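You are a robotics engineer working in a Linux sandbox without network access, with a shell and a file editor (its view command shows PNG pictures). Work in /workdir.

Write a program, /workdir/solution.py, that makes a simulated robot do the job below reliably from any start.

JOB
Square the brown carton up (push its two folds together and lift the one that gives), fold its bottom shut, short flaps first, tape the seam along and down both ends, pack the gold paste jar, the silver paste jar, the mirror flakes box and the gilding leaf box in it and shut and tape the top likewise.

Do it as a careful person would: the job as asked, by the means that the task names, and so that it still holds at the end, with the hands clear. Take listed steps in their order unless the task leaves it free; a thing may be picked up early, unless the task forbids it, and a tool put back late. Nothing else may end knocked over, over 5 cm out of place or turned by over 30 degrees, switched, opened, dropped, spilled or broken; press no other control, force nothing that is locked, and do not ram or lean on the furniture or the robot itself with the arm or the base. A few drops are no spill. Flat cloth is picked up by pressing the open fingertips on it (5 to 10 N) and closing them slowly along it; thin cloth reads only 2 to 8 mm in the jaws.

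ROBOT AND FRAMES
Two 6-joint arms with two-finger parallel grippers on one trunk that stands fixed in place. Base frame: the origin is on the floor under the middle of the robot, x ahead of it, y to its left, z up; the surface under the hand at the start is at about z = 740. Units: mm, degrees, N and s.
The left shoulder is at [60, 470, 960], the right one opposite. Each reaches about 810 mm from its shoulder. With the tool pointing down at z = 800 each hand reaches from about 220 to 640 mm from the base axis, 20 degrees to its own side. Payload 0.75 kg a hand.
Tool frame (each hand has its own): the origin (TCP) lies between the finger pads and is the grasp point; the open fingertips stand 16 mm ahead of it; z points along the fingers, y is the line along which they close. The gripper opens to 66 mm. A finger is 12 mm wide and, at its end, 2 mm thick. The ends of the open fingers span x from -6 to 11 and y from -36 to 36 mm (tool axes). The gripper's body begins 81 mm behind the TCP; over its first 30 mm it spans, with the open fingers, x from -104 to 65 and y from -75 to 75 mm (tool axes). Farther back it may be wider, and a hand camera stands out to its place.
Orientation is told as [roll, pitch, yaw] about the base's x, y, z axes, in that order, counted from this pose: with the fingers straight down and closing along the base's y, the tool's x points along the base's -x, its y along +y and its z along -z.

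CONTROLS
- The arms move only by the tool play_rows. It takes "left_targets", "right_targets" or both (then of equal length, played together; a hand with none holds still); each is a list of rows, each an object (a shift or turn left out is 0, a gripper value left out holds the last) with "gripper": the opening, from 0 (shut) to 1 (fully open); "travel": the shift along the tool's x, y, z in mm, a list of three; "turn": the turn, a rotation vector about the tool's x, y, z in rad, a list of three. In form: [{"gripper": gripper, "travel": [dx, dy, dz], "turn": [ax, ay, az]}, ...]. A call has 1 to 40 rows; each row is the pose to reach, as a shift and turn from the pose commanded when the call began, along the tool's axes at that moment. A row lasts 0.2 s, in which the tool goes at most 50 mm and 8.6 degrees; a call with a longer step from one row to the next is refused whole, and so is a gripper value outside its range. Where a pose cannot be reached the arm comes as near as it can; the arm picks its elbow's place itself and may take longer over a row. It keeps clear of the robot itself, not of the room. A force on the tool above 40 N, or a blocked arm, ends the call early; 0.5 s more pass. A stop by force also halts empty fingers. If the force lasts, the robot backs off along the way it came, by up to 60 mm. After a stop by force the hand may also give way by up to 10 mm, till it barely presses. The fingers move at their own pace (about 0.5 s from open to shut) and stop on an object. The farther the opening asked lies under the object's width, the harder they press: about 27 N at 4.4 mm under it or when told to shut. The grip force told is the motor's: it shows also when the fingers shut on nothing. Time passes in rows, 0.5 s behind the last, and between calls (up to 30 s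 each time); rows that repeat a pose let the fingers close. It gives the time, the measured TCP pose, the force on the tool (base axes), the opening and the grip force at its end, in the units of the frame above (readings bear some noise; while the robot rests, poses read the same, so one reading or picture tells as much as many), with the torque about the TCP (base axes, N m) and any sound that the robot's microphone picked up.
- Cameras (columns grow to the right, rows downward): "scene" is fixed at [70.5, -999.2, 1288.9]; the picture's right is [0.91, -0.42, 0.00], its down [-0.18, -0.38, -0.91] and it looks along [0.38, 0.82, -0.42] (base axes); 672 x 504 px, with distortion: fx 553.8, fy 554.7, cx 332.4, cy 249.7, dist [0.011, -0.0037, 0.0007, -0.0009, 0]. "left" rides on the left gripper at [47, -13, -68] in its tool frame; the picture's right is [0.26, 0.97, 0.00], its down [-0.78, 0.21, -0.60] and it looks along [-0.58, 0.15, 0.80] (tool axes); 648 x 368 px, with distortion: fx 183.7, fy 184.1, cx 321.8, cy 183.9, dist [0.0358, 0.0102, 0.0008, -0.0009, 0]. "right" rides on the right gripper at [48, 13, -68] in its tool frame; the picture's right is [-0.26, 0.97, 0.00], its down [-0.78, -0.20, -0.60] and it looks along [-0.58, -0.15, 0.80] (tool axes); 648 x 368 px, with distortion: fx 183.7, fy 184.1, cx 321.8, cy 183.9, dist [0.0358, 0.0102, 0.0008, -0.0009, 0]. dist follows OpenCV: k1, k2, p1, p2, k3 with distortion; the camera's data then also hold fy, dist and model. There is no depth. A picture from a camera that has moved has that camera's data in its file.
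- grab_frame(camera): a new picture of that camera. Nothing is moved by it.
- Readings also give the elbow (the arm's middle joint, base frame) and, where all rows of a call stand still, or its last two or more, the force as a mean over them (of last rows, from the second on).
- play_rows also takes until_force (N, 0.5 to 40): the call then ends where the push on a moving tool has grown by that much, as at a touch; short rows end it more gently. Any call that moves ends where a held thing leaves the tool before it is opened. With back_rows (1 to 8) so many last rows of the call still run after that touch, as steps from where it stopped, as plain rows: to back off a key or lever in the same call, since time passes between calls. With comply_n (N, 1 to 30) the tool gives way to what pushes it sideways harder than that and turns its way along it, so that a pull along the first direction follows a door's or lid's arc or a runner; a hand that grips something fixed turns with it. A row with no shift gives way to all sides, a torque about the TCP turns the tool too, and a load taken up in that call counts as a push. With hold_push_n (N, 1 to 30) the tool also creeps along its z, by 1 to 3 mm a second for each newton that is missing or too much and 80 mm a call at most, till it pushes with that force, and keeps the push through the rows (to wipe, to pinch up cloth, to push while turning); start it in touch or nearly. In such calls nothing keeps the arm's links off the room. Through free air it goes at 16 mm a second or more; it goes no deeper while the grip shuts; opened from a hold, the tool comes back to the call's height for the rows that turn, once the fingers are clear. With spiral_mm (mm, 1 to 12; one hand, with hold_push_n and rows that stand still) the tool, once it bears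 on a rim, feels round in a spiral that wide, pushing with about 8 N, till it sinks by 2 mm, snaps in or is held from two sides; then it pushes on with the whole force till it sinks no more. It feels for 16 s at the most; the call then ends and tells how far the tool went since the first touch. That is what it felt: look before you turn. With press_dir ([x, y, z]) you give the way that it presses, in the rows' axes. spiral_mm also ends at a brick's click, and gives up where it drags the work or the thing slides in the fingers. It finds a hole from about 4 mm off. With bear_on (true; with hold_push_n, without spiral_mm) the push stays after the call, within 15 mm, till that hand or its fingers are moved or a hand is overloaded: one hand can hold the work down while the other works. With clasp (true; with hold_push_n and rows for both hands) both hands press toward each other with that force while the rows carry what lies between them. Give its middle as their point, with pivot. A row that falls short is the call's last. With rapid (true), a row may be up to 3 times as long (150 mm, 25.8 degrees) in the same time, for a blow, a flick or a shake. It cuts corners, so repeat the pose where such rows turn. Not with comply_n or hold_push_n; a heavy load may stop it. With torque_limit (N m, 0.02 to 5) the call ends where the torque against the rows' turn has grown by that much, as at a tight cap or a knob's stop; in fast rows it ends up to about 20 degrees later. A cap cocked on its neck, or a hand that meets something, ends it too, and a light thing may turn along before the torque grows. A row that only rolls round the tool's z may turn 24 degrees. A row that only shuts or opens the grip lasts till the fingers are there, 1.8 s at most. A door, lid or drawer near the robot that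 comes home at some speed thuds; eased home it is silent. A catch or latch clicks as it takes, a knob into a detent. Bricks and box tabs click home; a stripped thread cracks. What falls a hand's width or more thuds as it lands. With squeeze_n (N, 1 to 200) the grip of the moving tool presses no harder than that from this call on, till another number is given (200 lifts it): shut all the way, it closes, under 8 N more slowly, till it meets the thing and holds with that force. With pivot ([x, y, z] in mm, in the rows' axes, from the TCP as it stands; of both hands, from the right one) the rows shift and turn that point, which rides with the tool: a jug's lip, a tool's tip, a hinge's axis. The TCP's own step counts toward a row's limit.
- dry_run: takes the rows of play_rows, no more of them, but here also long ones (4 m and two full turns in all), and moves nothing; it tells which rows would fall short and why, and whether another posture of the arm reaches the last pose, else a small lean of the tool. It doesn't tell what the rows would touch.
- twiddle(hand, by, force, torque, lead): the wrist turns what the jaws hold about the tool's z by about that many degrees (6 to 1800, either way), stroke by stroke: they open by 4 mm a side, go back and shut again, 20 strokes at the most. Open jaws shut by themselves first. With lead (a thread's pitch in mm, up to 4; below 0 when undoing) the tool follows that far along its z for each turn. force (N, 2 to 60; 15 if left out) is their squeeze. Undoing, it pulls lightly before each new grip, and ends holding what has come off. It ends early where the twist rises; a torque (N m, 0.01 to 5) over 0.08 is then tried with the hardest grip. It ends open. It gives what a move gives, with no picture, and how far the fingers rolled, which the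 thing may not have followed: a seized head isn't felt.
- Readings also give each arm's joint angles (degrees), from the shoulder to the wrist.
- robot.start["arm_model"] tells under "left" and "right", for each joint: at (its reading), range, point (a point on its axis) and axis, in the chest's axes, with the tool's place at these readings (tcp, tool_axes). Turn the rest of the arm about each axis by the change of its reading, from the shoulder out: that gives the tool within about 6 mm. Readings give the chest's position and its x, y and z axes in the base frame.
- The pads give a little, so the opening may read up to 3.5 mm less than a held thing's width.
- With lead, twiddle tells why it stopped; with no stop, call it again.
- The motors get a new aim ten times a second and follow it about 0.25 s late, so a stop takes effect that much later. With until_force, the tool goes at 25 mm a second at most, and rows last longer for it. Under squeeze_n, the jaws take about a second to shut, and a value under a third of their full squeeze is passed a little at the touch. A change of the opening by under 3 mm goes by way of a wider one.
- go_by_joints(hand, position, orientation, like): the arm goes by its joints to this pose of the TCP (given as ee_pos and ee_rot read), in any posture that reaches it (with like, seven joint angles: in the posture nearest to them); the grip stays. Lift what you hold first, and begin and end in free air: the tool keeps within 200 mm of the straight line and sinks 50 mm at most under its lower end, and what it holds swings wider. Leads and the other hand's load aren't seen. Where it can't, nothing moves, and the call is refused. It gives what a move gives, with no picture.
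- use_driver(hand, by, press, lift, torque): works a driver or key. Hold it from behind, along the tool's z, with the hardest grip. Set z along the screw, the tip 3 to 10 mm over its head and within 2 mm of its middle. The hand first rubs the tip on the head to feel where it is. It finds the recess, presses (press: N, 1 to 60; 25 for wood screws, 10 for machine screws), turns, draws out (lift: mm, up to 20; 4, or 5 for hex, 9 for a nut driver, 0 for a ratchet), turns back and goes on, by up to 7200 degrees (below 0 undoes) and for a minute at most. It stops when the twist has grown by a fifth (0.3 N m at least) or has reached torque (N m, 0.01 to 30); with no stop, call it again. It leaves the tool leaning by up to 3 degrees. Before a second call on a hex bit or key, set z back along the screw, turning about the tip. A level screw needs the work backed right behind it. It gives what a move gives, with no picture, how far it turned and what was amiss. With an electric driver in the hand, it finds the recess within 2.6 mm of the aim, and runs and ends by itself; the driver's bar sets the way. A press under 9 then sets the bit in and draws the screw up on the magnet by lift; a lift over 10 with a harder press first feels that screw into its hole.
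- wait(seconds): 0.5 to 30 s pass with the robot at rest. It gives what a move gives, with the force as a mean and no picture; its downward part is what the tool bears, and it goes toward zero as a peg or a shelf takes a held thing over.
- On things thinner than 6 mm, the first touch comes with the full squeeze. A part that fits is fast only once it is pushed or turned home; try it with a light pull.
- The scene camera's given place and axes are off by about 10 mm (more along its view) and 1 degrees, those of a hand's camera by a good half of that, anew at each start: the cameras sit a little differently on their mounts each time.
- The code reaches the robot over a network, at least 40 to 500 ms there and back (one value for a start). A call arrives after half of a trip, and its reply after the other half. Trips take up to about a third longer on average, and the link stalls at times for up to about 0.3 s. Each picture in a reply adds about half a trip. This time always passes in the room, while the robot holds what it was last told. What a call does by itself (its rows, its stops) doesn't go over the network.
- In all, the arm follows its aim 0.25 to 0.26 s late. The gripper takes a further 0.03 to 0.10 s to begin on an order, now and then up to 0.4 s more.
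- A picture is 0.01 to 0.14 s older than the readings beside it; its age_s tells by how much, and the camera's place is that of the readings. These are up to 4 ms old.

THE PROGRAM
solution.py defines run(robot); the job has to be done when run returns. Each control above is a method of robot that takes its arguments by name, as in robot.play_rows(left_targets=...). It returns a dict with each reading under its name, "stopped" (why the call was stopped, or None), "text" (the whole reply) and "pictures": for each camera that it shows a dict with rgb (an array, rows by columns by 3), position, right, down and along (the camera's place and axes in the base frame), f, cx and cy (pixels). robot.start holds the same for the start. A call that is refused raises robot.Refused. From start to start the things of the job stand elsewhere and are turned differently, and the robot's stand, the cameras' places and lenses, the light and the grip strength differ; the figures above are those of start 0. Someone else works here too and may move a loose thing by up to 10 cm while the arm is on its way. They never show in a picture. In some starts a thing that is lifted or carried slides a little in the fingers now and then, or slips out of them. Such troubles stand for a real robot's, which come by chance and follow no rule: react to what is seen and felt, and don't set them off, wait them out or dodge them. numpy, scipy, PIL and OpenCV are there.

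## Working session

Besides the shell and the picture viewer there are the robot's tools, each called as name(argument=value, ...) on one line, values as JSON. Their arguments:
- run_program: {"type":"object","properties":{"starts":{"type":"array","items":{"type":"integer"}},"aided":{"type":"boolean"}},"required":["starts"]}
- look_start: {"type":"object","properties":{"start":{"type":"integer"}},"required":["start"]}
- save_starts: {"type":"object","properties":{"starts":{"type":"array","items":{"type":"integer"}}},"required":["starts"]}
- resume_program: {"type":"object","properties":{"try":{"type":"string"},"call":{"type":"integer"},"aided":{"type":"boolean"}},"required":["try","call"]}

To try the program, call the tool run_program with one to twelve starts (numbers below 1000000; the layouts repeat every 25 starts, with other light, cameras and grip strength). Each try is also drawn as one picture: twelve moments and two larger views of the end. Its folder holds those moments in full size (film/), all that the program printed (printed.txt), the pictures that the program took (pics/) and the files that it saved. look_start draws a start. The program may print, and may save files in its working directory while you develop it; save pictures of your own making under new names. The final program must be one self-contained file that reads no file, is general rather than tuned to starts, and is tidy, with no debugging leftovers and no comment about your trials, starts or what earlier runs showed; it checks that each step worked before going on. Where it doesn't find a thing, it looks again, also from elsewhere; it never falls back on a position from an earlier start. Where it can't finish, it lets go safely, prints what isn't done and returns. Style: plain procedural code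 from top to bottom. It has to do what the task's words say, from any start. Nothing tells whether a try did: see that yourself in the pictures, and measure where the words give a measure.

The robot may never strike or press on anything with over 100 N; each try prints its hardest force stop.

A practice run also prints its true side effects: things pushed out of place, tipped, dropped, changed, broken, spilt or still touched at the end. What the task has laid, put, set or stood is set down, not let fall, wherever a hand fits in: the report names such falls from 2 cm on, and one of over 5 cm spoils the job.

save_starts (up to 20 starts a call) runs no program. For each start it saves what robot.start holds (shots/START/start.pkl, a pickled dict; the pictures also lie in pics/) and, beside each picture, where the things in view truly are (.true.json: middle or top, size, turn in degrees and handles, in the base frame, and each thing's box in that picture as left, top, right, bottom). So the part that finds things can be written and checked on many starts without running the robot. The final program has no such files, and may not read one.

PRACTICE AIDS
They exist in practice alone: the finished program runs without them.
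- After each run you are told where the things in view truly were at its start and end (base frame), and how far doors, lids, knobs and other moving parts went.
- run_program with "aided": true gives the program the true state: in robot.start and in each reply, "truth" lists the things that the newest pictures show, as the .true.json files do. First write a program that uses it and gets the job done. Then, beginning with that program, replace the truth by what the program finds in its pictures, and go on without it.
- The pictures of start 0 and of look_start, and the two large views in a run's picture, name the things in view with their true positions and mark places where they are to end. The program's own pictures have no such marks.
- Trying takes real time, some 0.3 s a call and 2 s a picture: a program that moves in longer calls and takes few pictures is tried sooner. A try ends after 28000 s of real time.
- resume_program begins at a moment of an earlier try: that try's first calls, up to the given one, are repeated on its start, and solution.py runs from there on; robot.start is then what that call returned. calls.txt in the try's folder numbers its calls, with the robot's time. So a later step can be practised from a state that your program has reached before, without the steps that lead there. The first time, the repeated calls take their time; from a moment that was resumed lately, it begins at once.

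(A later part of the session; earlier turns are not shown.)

View /workdir/runs/065_start303/film.png

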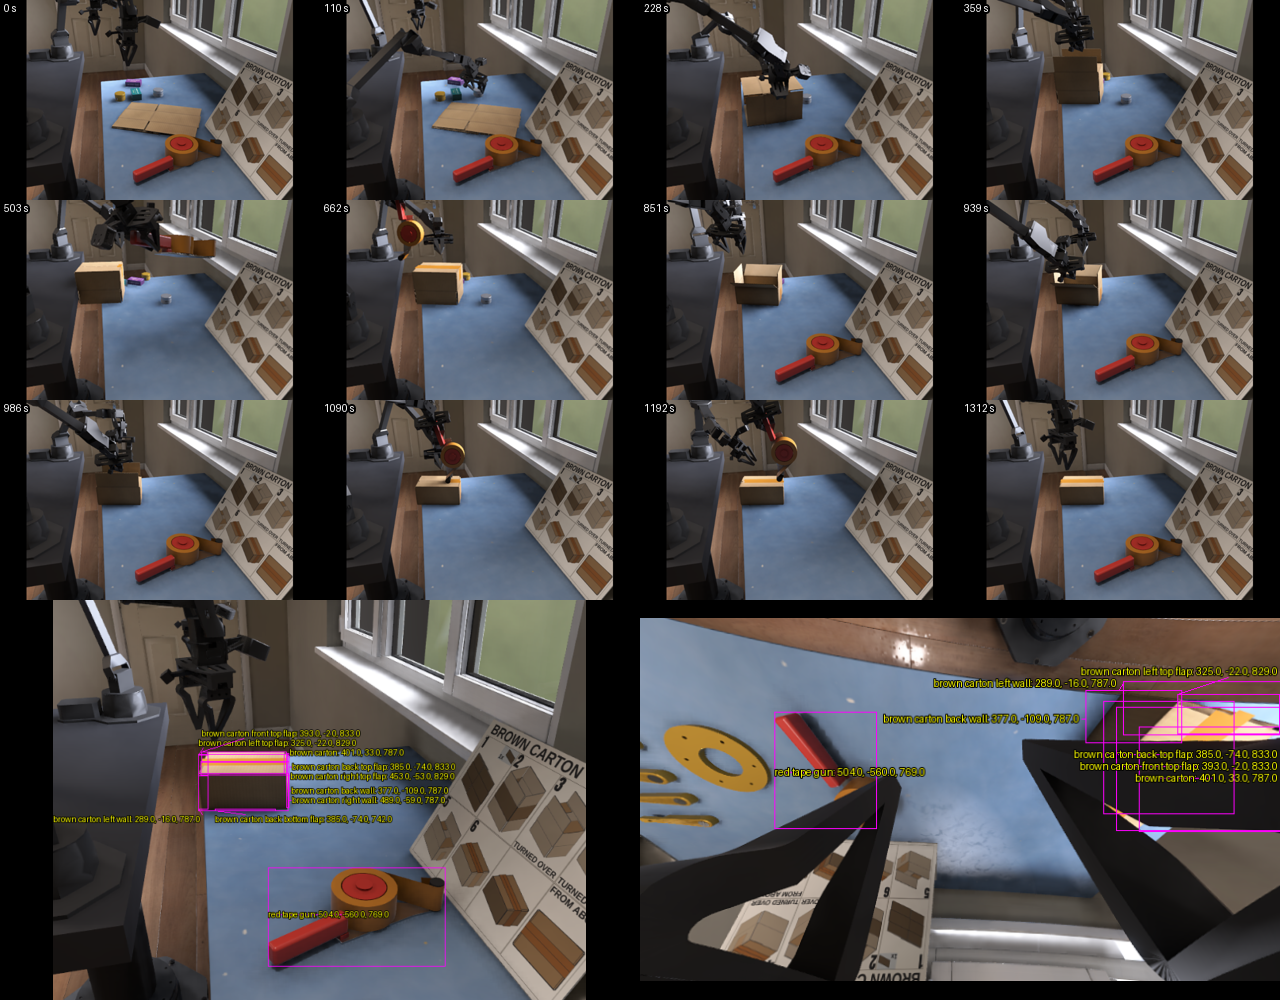

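```bash
cd /workdir; sed -n 1690,2024p solution.py
```

```text
    proud = max(tool(h)[0][2] - aim(h)[0][2] for h in BOTH)
    fold(long_flap, BOTH, 90, 25, 0, 10)
    lift_off(BOTH, 50)
    set_bends(88, 45)
    find_carton()
    if proud > 10 or S["at"][6:].min() < 30:
        raise Trouble("the flaps didn't fold down")


GUN_HOLD = tip(GUN_GRIP - 24 * Z, frame(vec(cs(39)[1], 0, -cs(39)[0]), -Y))
GUN_HELD = compose(inverse(GUN_HOLD), compose((GUN_GRIP - 24 * Z, rot(Y, 8)), (24 * Z - GUN_GRIP, np.eye(3))))
# Where tape isn't heard to take on an end wall, the next stroke goes so much farther to the side and presses so hard.
STROKES = [(0, 8), (0, 9.5), (11, 9), (-22, 9), (11, 11)]


def gun_in_hand(shift, turn):
    """The gun's pose in the tool's frame, sagging under its weight, if it has slid and turned so much in the fingers."""
    R = rot(turn, 1)
    return compose(GUN_HELD, (GUN_GRIP + shift - R @ GUN_GRIP, R))


def check_gun(*cameras):
    """See how the gun sits in the fingers, from the roll, the roller and the tape between them."""
    def shape(x):
        G = compose(hand, gun_in_hand(x[:3], x[3:]))
        band = G[0] + np.array([(*end, z) for end in ((70, 51), (149, -43)) for z in (-24, 24)]) @ G[1].T
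        return [gun_parts(G)[1], ("roll", drum(block(G, ROLLER, (11, 11, 24)))), ("roll", band), ("other", gun_parts(G)[0][1])]
    views, hand = [dict(view, held=dict.fromkeys(SIDE, NOTHING)) for view in look(*cameras)], tool("right")
    x, share = max((fit(shape, vec(0, 0, z, 0, 0, 0), vec(5, 2, 5, 2, 3, 3), views, 7) for z in (0, -28)), key=lambda f: f[1] + f[0][2] / 200)
    if share > 0.4:
        S["slid"], S["roller"] = x[:3] * X, (x[:3] + (rot(x[3:], 1) - np.eye(3)) @ (ROLLER - GUN_GRIP)) * (1, 0, 1)
    if width("right") < 17 or share > 0.4 and np.linalg.norm(x[:3]) > 22:
        S["slid"] = x[:3]
        raise Trouble("the tape gun has slid in the fingers")


def gun_grasp(at):
    """The hand on the gun's handle; a little askew where the wrist needs it, which the jaws put right by turning the gun."""
    for skew in 0, 4, -4, 8, -8, 12, -12:
        pose = compose(gun_on_table(at), tip(GUN_GRIP - 24 * Z, rot(Z, skew) @ GUN_HOLD[1]))
        path = trace("right", [up(pose, z) for z in range(0, 61, 10)])
        if path and ease(path) > 4:
            return pose
    raise Trouble("I can't reach the tape gun")


def take_gun():
    for _ in range(4):
        before = S["gun"]
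        travel({"right": up(gun_grasp(before), 62)}, {"right": 0.8})
        S["gun"] = find("tape gun", before, fit_gun, spot_gun, look("right"))
        pose = gun_grasp(S["gun"])
        if steps(aim("right"), up(pose, 62), 10, 6) < 1:
            break
    else:
        raise Trouble("I can't get at the tape gun")
    move({"right": up(pose, 48)})
    settle("right", within=3)
    move({"right": up(pose, 10)}, mm=15)
    settle("right")
    move({"right": pose}, mm=4)
    settle("right")
    if not 17 < jaws("right", 0) < 27:
        jaws("right", 0.8)
        raise Trouble("I didn't get hold of the tape gun")
    S.setdefault("gun's place", S["gun"])
    S["holds"]["right"], S["slid"], S["roller"] = "gun", np.zeros(3), np.zeros(3)
    p, R = GUN_HELD
    S["load"]["right"], S["point"]["right"] = (0.45, p + 20 * R[:, 0]), p + R @ ROLLER
    S["held"]["right"] = np.array([np.r_[p + R @ vec(x, y, 0), r] for x, y, r in ((-135, -17, 22), (36, 8, 58), (125, -40, 36))])
    move({"right": up(pose, 50)}, mm=7)
    check_gun("right", "scene")


def put_gun_back():
    at = S["gun's place"]
    pose = nudge(gun_grasp(at), np.r_[2 * Z - rot(Z, at[2]) @ S["slid"], 0, 0, 0])
    if width("right") > 12:
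        travel({"right": up(pose, 55)})
        move({"right": up(pose, 35)}, mm=8)
        S["load"]["right"] = 0.2, S["load"]["right"][1]
        move({"right": pose}, mm=5)
        S["gun"] = at
    S["load"]["right"], S["holds"]["right"], S["held"]["right"] = (0.0, np.zeros(3)), None, NOTHING
    S["point"]["right"] = np.zeros(3)
    jaws("right", 0.8)
    lift_off(["right"], 62)
    S["gun"] = find("tape gun", S["gun"], fit_gun, spot_gun, look("right"))


def roller_at(x, z, pitch, slack=0, aside=0):
    """The right hand's goal that puts the gun's roller at x along the seam and z over it. pitch is the gun's, and slack
    is how far it has turned in the fingers under the push."""
    c, s = cs(pitch)
    R = rot(Z, -x / 60) @ np.column_stack([vec(-c, 0, s), vec(-s, 0, -c), -Y])
    gun = vec(x, -aside, z + BOARD) - R @ ROLLER, R
    return {"right": compose(rim(), compose(gun, inverse(gun_in_hand(S["roller"], slack * Z))))}


def holding(spot, z):
    """The left hand's goal on the shut flaps: open across the seam, or shut beside it."""
    if spot == "across":
        return {"left": compose(rim(), tip(vec(-30, 0, z + BOARD), frame(vec(cs(50)[1], 0, -cs(50)[0]), Y), (9, 0, 16)))}
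    return {"left": tip(rim()[0] + rim()[1] @ vec(0, 58, z + BOARD), frame(vec(0, -cs(62)[1], -cs(62)[0]), X), (9, 0, 16))}


def roll(x, z, pitch, slack, along=0, down=0, mm=5):
    """Roll on with this push, which the left hand meets. Gives what was heard: tape rips off the roll as it takes."""
    F = rim()[1]
    move({"left": aim("left"), **roller_at(x, z, pitch, slack)}, mm=mm, deg=3,
         push={"left": F @ vec(-0.7 * along, 0, -22), "right": F @ vec(along, 0, -down)})
    if "snap" in S["heard"] and z > -10:
        raise Trouble("the tape tore off early")
    return S["heard"]


def stroke(x, heights, pitch, aside, force):
    """Set the roller on an end wall and roll it through these heights."""
    end = np.sign(x)
    S["roller"] = S["roller"] + aside * Z
    roll(x + 15 * end, heights[0], pitch + 5 * end, 0, mm=9)
    roll(x + 6 * end, heights[0], pitch + 5 * end, 0)
    return roll(x, heights[0], pitch, 6 * end, -2 * end, mm=4) + "".join(roll(x, z, pitch, 6 * end, -force * end) for z in heights)


def tape_far_end():
    if not any(stroke(114, (-40, -24, -3), -103, *way).count("rip") > 1 for way in STROKES):
        raise Trouble("the tape didn't stick to the carton's far end")


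def tape_near_end():
    heard = ""
    for way in STROKES:
        if heard.count("rip") < 2:
            heard += stroke(-115, (-27, -33) if "rip" in heard else (-16, -26, -35), -144, *way)
    if "rip" not in heard.split("snap")[0]:
        raise Trouble("the tape didn't stick to the carton's near end")


def lay_tape():
    """The left hand holds the flaps down while the gun rolls up the far end, along the seam and down the near end, and cuts.
    The gun's side plate would catch on the near wall's edge, so the roller passes that at a distance."""
    approach_carton(lambda: {**holding("across", 85), **roller_at(90, 60, -108, aside=100)}, {"left": 1})
    settle("left")
    move(holding("across", 2), mm=6, push={"left": -8 * Z})
    move(holding("across", -1), mm=1, push={"left": -22 * Z})
    roll(95, 40, -108, 0, mm=15)
    check_gun(*BOTH)
    roll(128, 25, -108, 0, mm=12)
    tape_far_end()
    roll(108, 16, -104, 5, -3, mm=3)
    roll(78, 16, -105, 2)
    roll(74, 11, -105, 2, down=10, mm=2)
    roll(38, 11, -105, 3, down=10)
    move(holding("across", 40), mm=10, push={"left": 0 * Z})
    set_bends(90, 90)
    travel(holding("beside", 35), {"left": 0})
    x, share = fit_carton(S["stance"], S["at"], look(*BOTH, "scene"))
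    if share > 0.4 and steps(rim(x), rim(), 9, 5) > 1:
        set_carton(S["stance"], np.r_[x[:3], S["at"][3:]])
    move(holding("beside", -1), mm=4, push={"left": -22 * Z})
    S["roller"] = S["roller"] + 2 * Z
    if "rip" not in roll(-76, 11, -105, 3, down=10, mm=6):
        raise Trouble("the tape didn't stick to the seam")
    roll(-86, 11, -140, 6, down=9, mm=10)
    roll(-96, 11, -140, 6, down=8)
    roll(-98, 14, -140, 0)
    roll(-128, 10, -145, 0)
    tape_near_end()
    for pitch in -135, -128, -120, -112, -104:
        move(roller_at(-116 - 0.3 * max(0, pitch + 132), -31, pitch, -6), mm=10, deg=3, push={"right": 6 * rim()[1][:, 0]})
        if "snap" in S["heard"]:
            break
    else:
        raise Trouble("the tape wasn't cut")
    move({"left": aim("left"), **roller_at(-145, -33, -125, -3)}, mm=8, push={"left": -10 * Z, "right": 0 * Z})
    move(roller_at(-140, 60, -100))
    lift_off(["left"], 40)
    travel({"left": REST["left"]})


def tape_seam():
    if S.get("taped") != S["stance"]:
        bring_back()
        take_gun()
        lay_tape()
        S["taped"] = S["stance"]
        put_gun_back()
    find_carton()
    if S["at"][6:].min() < 72:
        S["taped"] = None
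        raise Trouble("the tape doesn't hold the flaps")
    if steps(gun_on_table(S["gun"]), gun_on_table(S["gun's place"]), 30, 20) > 1:
        take_gun()
        put_gun_back()


def turn_over():
    """Clasp the long walls between the open hands and turn the carton end over end onto its taped bottom."""
    def turned(angle):
        place = start[:2] + (WORK[:2] - start[:2]) * ramp(angle, 0, 120)
        return clasp(angle, np.r_[place, np.interp(angle, [0, 70, 140, 180], [start[2], -8, -8, WORK[2]])], 0, 42)
    if S["stance"] == "upright":
        return
    take_carton(partial(clasp, 0), 12)
    start, end = S["at"], np.r_[WORK, 90, 0, 0, 0, 0]
    S["maybe"] = [("upright", end), ("on its flaps", start)]
    move(turned(0), mm=5)
    play({h: solve(h, [turned(a)[h] for a in range(0, 181, 4)]) for h in BOTH}, push=squeeze(WORK, 12))
    move(clasp(180, WORK), mm=3)
    set_carton("upright", end)
    leave_carton(partial(clasp, 180))
    if S["stance"] != "upright":
        raise Trouble("the carton didn't turn over")


def splay():
    """Bend the long top flaps outward, so that the hands get in."""
    def flaps(angle, lift=0):
        c, s = cs(angle)
        return {h: compose(rim(), tip(vec(0, -SIDE[h] * (70 + 48 * s), 48 * c + lift), slant(np.eye(3), 15 * SIDE[h], 0, 0), (3.5, 33 * SIDE[h], 16)))
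                for h in BOTH}
    if S["at"][6:].min() > -25:
        bring_back()
    approach_carton(lambda: flaps(-25, 60), OPEN)
    move(flaps(-25), mm=15)
    play({h: solve(h, [flaps(a)[h] for a in range(-19, 101, 7)]) for h in BOTH})
    pause(2)
    play({h: solve(h, [flaps(a)[h] for a in range(88, 39, -12)]) for h in BOTH})
    lift_off(BOTH, 90)
    set_bends(0, -54)
    find_carton()
    if S["at"][6:].max() > -35:
        raise Trouble("the top flaps don't stay open")


def pack(name):
    """Set an item in the middle of the carton and push it to its end: the heavy jars side by side at the far end, since
    the near one may overhang the table, and the boxes before them."""
    def plan():
        bring_in_reach(name)
        if not any(grasps(name, S["items"][name], things(name), True)) and parking(name, S["items"][name], WORK_ZONE, []):
            put_aside(name, WORK_ZONE, [])
        for upright in True, False:
            for way in grasps(name, S["items"][name], things(name), upright):
                return way, None
        raise Trouble(f"I can't get at the {name}")

    def inside(u, z):
        hand, w, lean = S["packed"][name]
        return {hand: compose((rim()[0] * (1, 1, 0), rim()[1]), tip(vec(u, w * (z < 100), TABLE + S["size"][name][2] - 9 + z),
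                                                                    slant(np.eye(3), SIDE[hand] * (lean if z < 100 else 18), 0, 90 * SIDE[hand])))}
    end = 1 if "jar" in name else -int(name != list(ITEMS)[-1])
    if name in S["items"]:
        hand, _ = take_item(name, plan)
        w, lean = (15, 14) if "box" in name else (36, 18)
        if "jar" in name and any(other != name and place[1] * SIDE[hand] > 0 for other, place in S["packed"].items()):
            w, lean = -21, np.interp(stretch(hand, rim()[0]), [575, 640], [0, 20])
        for more in 0, 3, 6, 9, 12:
            S["packed"][name] = hand, w * SIDE[hand], lean + more
            path = trace(hand, [inside(u, 0)[hand] for u in (-19, 19)])
            if path and ease(path) > 2:
                break
        travel(inside(0, 165))
        settle(hand, within=3)
        move(inside(0, 25), mm=20)
        settle(hand, within=2.5)
        move(inside(19 * end, 22), mm=8)
        let_go(hand, inside(19 * end, 0)[hand])
        move(inside(19 * end, 28), mm=12)
    else:
        hand = S["packed"][name][0]
        travel({OTHER[hand]: REST[OTHER[hand]], **inside(0, 165)})
        move(inside(0, 30), mm=20)
    if end:
        move(inside(-18 * end, 28), mm=15, grip={hand: 0})
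        move(inside(-18 * end, 0), mm=12)
        move(inside(18 * end, 0), mm=6)
        move(inside(3 * end, 0))
        for opening in 0.6, 0.8, 1, 0.5:
            jaws(hand, opening)
    move(inside(0, 30))
    move(inside(0, 165))
    find_carton()


STEPS = [("look the table over", survey), ("square the carton up", square_up), ("stand it bottom up", stand_up),
         ("fold the bottom shut", shut_flaps), ("tape the bottom", tape_seam), ("turn it over", turn_over), ("open the top", splay),
         *[("pack the " + name, partial(pack, name)) for name in ITEMS], ("fold the top shut", shut_flaps), ("tape the top", tape_seam)]


def get_clear():
    """After a mishap: stop pushing, lift the hands and put back what they hold."""
    for hand in BOTH:
        reach = [mm for mm in (70, 35, 10) if trace(hand, [away(aim(hand), mm)], S["aim"][hand])]
        with suppress(Trouble):
            move({hand: away(aim(hand), max(reach, default=0))}, mm=10, push={hand: 0 * Z})
    for hand in BOTH:
        if S["holds"][hand] == "gun":
            put_gun_back()
        elif S["holds"][hand]:
            _, name, at, pose = S["home"]
            if width(hand) > 15:
                travel({hand: away(pose, 70)})
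                let_go(hand, pose)
                move({hand: away(pose, 65)})
            S["items"][name], S["holds"][hand], S["held"][hand] = at, None, NOTHING


def attempt(step):
    for k in range(6):
        try:
            if k:
                get_clear()
                if "stance" in S:
                    find_carton()
            return step()
        except Exception as trouble:
            why = trouble
    return str(why)


def run(robot):
    begin(robot)
    for hand in BOTH:
        resync(hand)
    for k, (_, step) in enumerate(STEPS):
        why = attempt(step)
        if why:
            print(f"Stopped: {why}. Not done: {', '.join(name for name, _ in STEPS[k:])}.")
            with suppress(Trouble, robot.Refused):
                get_clear()
            break
    with suppress(Trouble, robot.Refused):
        travel(REST, OPEN)
```

```bash
cd /workdir/runs; ls 065_start303/pics | grep png | tr '\n' ' '; echo; ls 065_start300/pics | grep png | tr '\n' ' '; echo; awk '{print $4}' 065_start303/calls.txt | sort | uniq -c; grep -v -E 'play_rows$|grab_frame$|go_by_joints$' 065_start303/calls.txt | head -30
```

```text
000_left.png 000_right.png 000_scene.png 004_left.png 005_right.png 008_left.png 009_right.png 012_left.png 013_right.png 016_left.png 017_right.png 020_left.png 021_right.png 024_left.png 025_right.png 027_left.png 029_right.png 031_left.png 033_right.png 034_scene.png 037_left.png 039_left.png 042_left.png 043_right.png 044_scene.png 046_left.png 049_left.png 060_left.png 063_right.png 065_right.png 076_right.png 079_left.png 081_left.png 094_left.png 097_left.png 099_left.png 109_left.png 112_left.png 113_right.png 114_scene.png 122_right.png 123_left.png 124_scene.png 126_left.png 127_right.png 128_scene.png 136_right.png 137_left.png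 138_scene.png 140_left.png 141_right.png 142_scene.png 167_right.png 168_left.png 169_scene.png 171_left.png 172_right.png 173_scene.png 184_right.png 185_left.png 186_scene.png 188_left.png 189_right.png 190_scene.png 199_right.png 200_left.png 201_scene.png 203_left.png 204_right.png 205_scene.png 217_left.png 218_right.png 219_scene.png 221_right.png 222_left.png 223_scene.png 225_left.png 226_right.png 227_scene.png 237_right.png 238_left.png 240_scene.png 242_left.png 243_right.png 244_scene.png 253_right.png 254_left.png 255_scene.png 257_right.png 265_right.png 266_scene.png 268_left.png 269_right.png 270_scene.png 275_left.png 276_right.png 312_left.png 313_right.png 314_scene.png 332_right.png 334_right.png 335_left.png 336_scene.png 338_left.png 339_right.png 340_scene.png 350_right.png 351_left.png 352_scene.png 354_right.png 362_right.png 363_scene.png 366_left.png 367_right.png 368_scene.png 373_left.png 374_right.png 391_left.png 392_right.png 393_scene.png 419_right.png 421_right.png 422_left.png 423_scene.png 425_left.png 426_right.png 427_scene.png 438_right.png 439_left.png 440_scene.png 442_left.png 443_right.png 444_scene.png 451_right.png 452_left.png 453_scene.png 455_left.png 457_left.png 459_left.png 461_left.png 492_right.png 493_left.png 494_scene.png 496_right.png 498_right.png 519_right.png 520_left.png 521_scene.png 523_left.png 525_left.png 551_right.png 552_left.png 553_scene.png 555_left.png 557_left.png 570_right.png 571_left.png 572_scene.png 574_left.png 575_right.png 576_scene.png 583_right.png 584_left.png 585_scene.png 587_left.png 588_right.png 589_scene.png 597_right.png 598_left.png 599_scene.png 601_left.png 602_right.png 603_scene.png 619_right.png 620_left.png 621_scene.png 623_right.png 629_right.png 630_scene.png 632_left.png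 633_right.png 634_scene.png 638_left.png 639_right.png 653_left.png 654_right.png 655_scene.png 689_right.png 691_right.png 692_left.png 693_scene.png 695_right.png 702_right.png 703_scene.png 705_left.png 706_right.png 707_scene.png 711_left.png 712_right.png 727_left.png 728_right.png 729_scene.png 764_right.png 766_right.png 767_left.png 768_scene.png 
000_left.png 000_right.png 000_scene.png 004_left.png 005_right.png 008_left.png 009_right.png 011_left.png 012_right.png 015_left.png 016_right.png 019_left.png 020_right.png 023_left.png 024_right.png 026_left.png 027_right.png 030_left.png 031_right.png 032_scene.png 035_left.png 037_left.png 048_left.png 050_left.png 051_right.png 052_scene.png 061_right.png 062_left.png 063_scene.png 065_left.png 066_right.png 067_scene.png 091_right.png 092_left.png 093_scene.png 095_left.png 096_right.png 097_scene.png 108_right.png 109_left.png 110_scene.png 112_left.png 113_right.png 114_scene.png 124_right.png 125_left.png 126_scene.png 128_left.png 129_right.png 130_scene.png 140_left.png 141_right.png 142_scene.png 144_right.png 145_left.png 146_scene.png 148_left.png 149_right.png 150_scene.png 163_right.png 164_left.png 165_scene.png 167_left.png 168_right.png 169_scene.png 178_right.png 179_left.png 180_scene.png 182_right.png 191_right.png 192_scene.png 194_left.png 195_right.png 196_scene.png 201_left.png 202_right.png 226_left.png 227_right.png 228_scene.png 254_right.png 256_right.png 257_left.png 258_scene.png 260_left.png 261_right.png 262_scene.png 278_right.png 279_left.png 280_scene.png 282_left.png 283_right.png 284_scene.png 291_right.png 292_left.png 293_scene.png 295_left.png 297_left.png 329_right.png 330_left.png 331_scene.png 333_left.png 335_left.png 366_right.png 367_left.png 368_scene.png 370_left.png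 373_left.png 404_right.png 405_left.png 406_scene.png 408_left.png 411_left.png 425_right.png 426_left.png 427_scene.png 429_left.png 430_right.png 431_scene.png 438_right.png 439_left.png 440_scene.png 442_left.png 443_right.png 444_scene.png 452_right.png 453_left.png 454_scene.png 456_left.png 457_right.png 458_scene.png 475_right.png 476_left.png 477_scene.png 479_right.png 488_right.png 489_scene.png 491_left.png 492_right.png 493_scene.png 498_left.png 499_right.png 516_left.png 517_right.png 518_scene.png 563_right.png 565_right.png 566_left.png 567_scene.png 
      2 go_by_joints
    203 grab_frame
    517 play_rows
      7 wait
167 297.2 s wait
182 319.3 s wait
202 345.0 s wait
218 371.9 s wait
411 747.0 s wait
555 970.8 s wait
577 1019.2 s wait
```

```bash
cd /workdir/dev; cat > mont.py <<'E'
import sys,cv2,numpy as np
d=sys.argv[1]; ims=[]
for n in sys.argv[2:]:
    a=cv2.imread(f'/workdir/runs/{d}/pics/{n}.png')
    if 'scene' in n: a=cv2.resize(a[60:300,40:463],(648,368),interpolation=cv2.INTER_CUBIC)
    cv2.putText(a,n,(2,14),0,.5,(0,0,255),2); ims.append(a)
while len(ims)%3: ims.append(ims[0]*0)
cv2.imwrite('/workdir/v/a.png',np.vstack([np.hstack(ims[i:i+3]) for i in range(0,len(ims),3)]))
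E
python3 mont.py 065_start303 312_left 313_right 314_scene 334_right 335_left 336_scene 391_left 392_right 393_scene 421_right 422_left 423_scene
```

```text
(no output)
```

View /workdir/v/a.png

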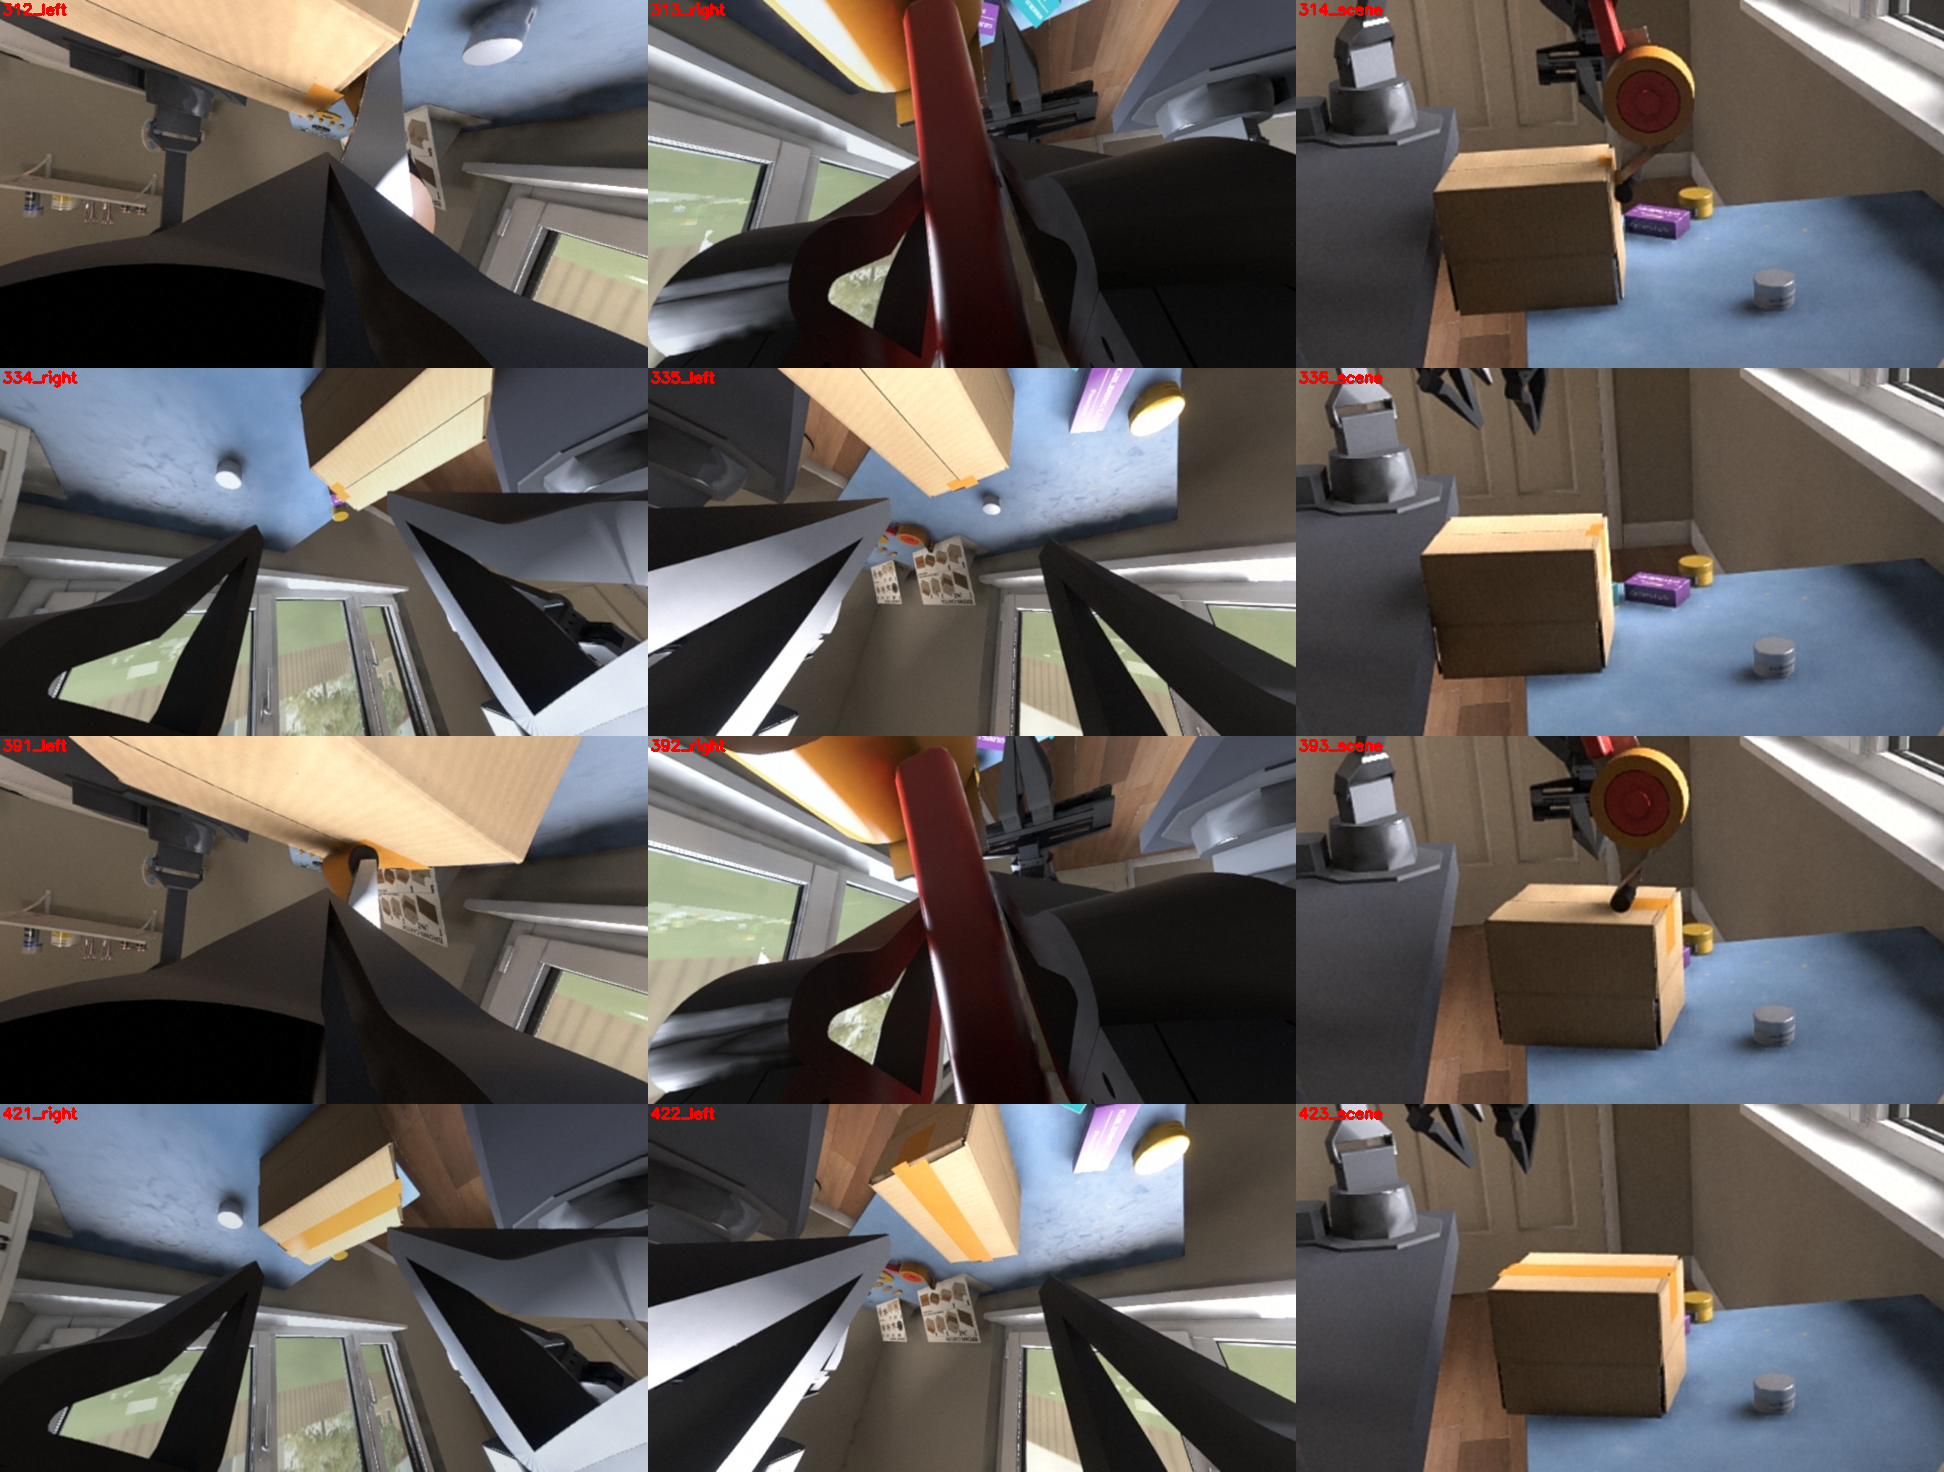

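```bash
cd /workdir/dev; python3 mont.py 065_start303 653_left 655_scene 691_right 692_left 693_scene 727_left 766_right 767_left 768_scene; python3 - <<'E'
import cv2,numpy as np
d='/workdir/runs/065_start303/pics/'
ims=[cv2.resize(cv2.imread(d+n+'.png')[0:170,180:400],None,fx=3,fy=3,interpolation=cv2.INTER_CUBIC) for n in ('422_left','692_left','767_left')]
cv2.imwrite('/workdir/v/b.png',np.hstack(ims))
E
```

```text
(no output)
```

View /workdir/v/a.png

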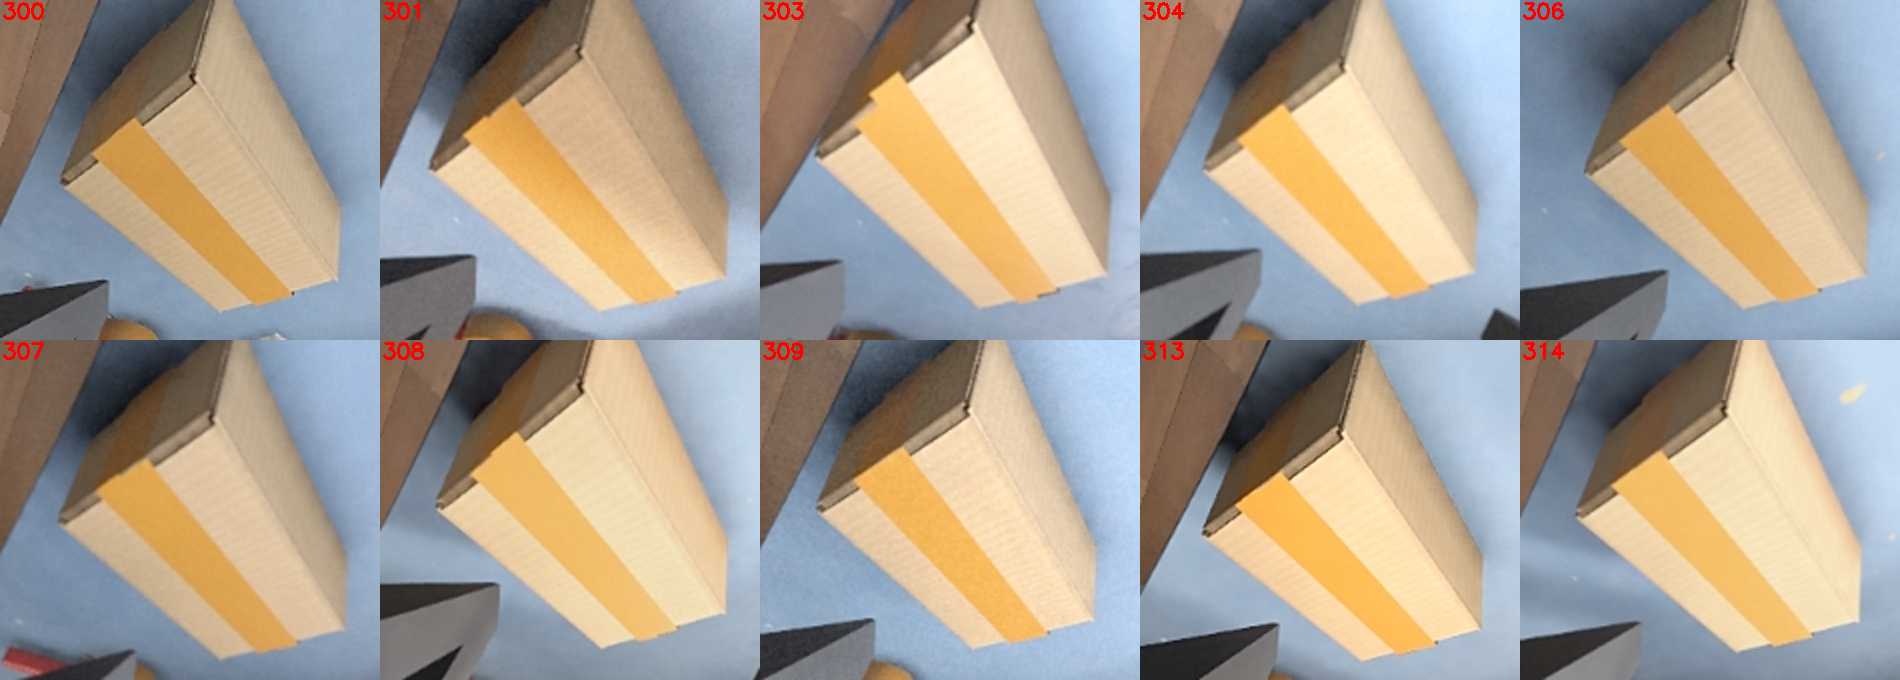

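View /workdir/v/b.png

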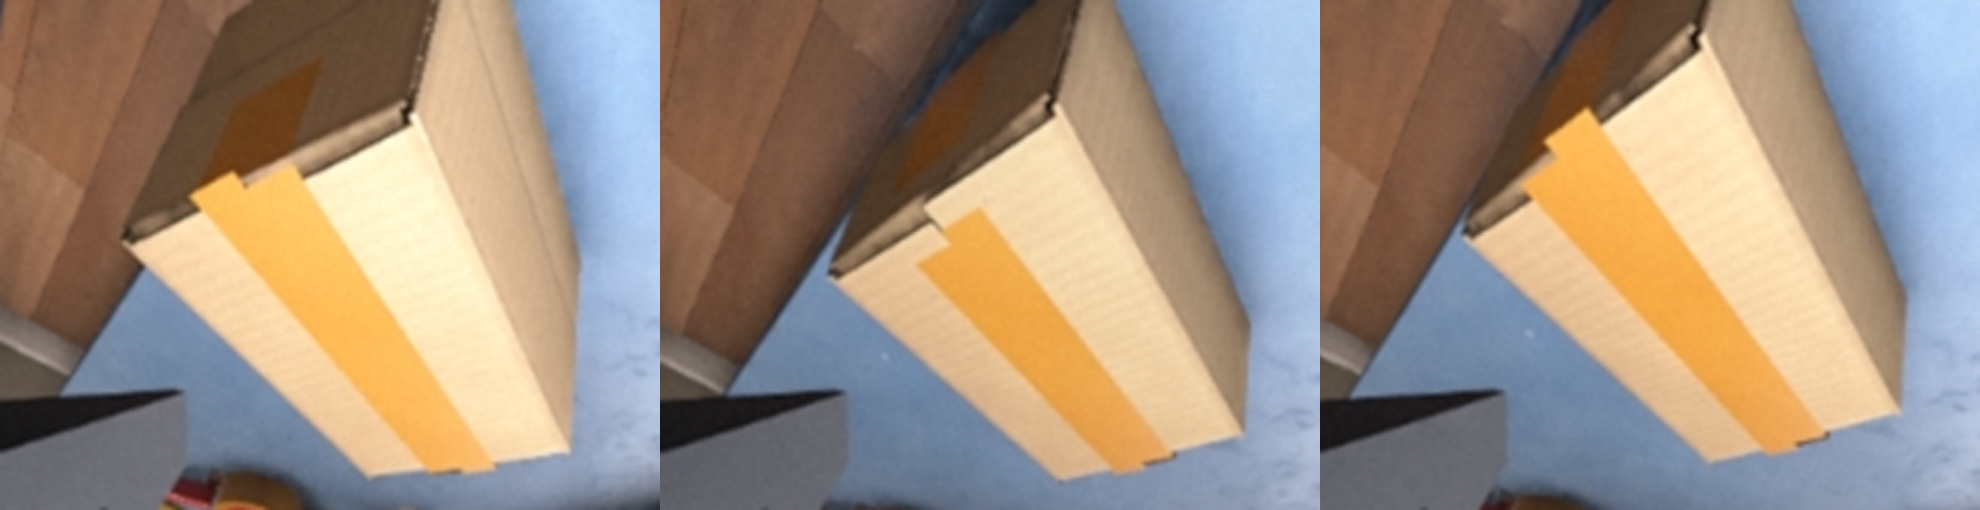

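```bash
cd /workdir/dev; cat > fin.py <<'E'
"""Final-build runs: the last left/right views (top tape), the views after the bottom tape, and the packed carton."""
import sys,glob,cv2,json,os,numpy as np
cols=[]
for d in sorted(glob.glob(f'/workdir/runs/{sys.argv[1]}*/')):
    names=sorted((os.path.basename(p)[:-4] for p in glob.glob(d+'pics/*.png')),key=lambda n:int(n.split('_')[0]))
    last=[n for n in names if 'left' in n][-1]
    a=cv2.resize(cv2.imread(d+f'pics/{last}.png')[0:170,200:390],None,fx=2,fy=2,interpolation=cv2.INTER_CUBIC)
    a=np.clip(255*(a/255.)**.75,0,255).astype(np.uint8)
    cv2.putText(a,d[-4:-1],(2,18),0,.7,(0,0,255),2); cols.append(a)
while len(cols)%5: cols.append(cols[0]*0)
cv2.imwrite('/workdir/v/a.png',np.vstack([np.hstack(cols[i:i+5]) for i in range(0,len(cols),5)]))
E
python3 fin.py 065
```

```text
(no output)
```

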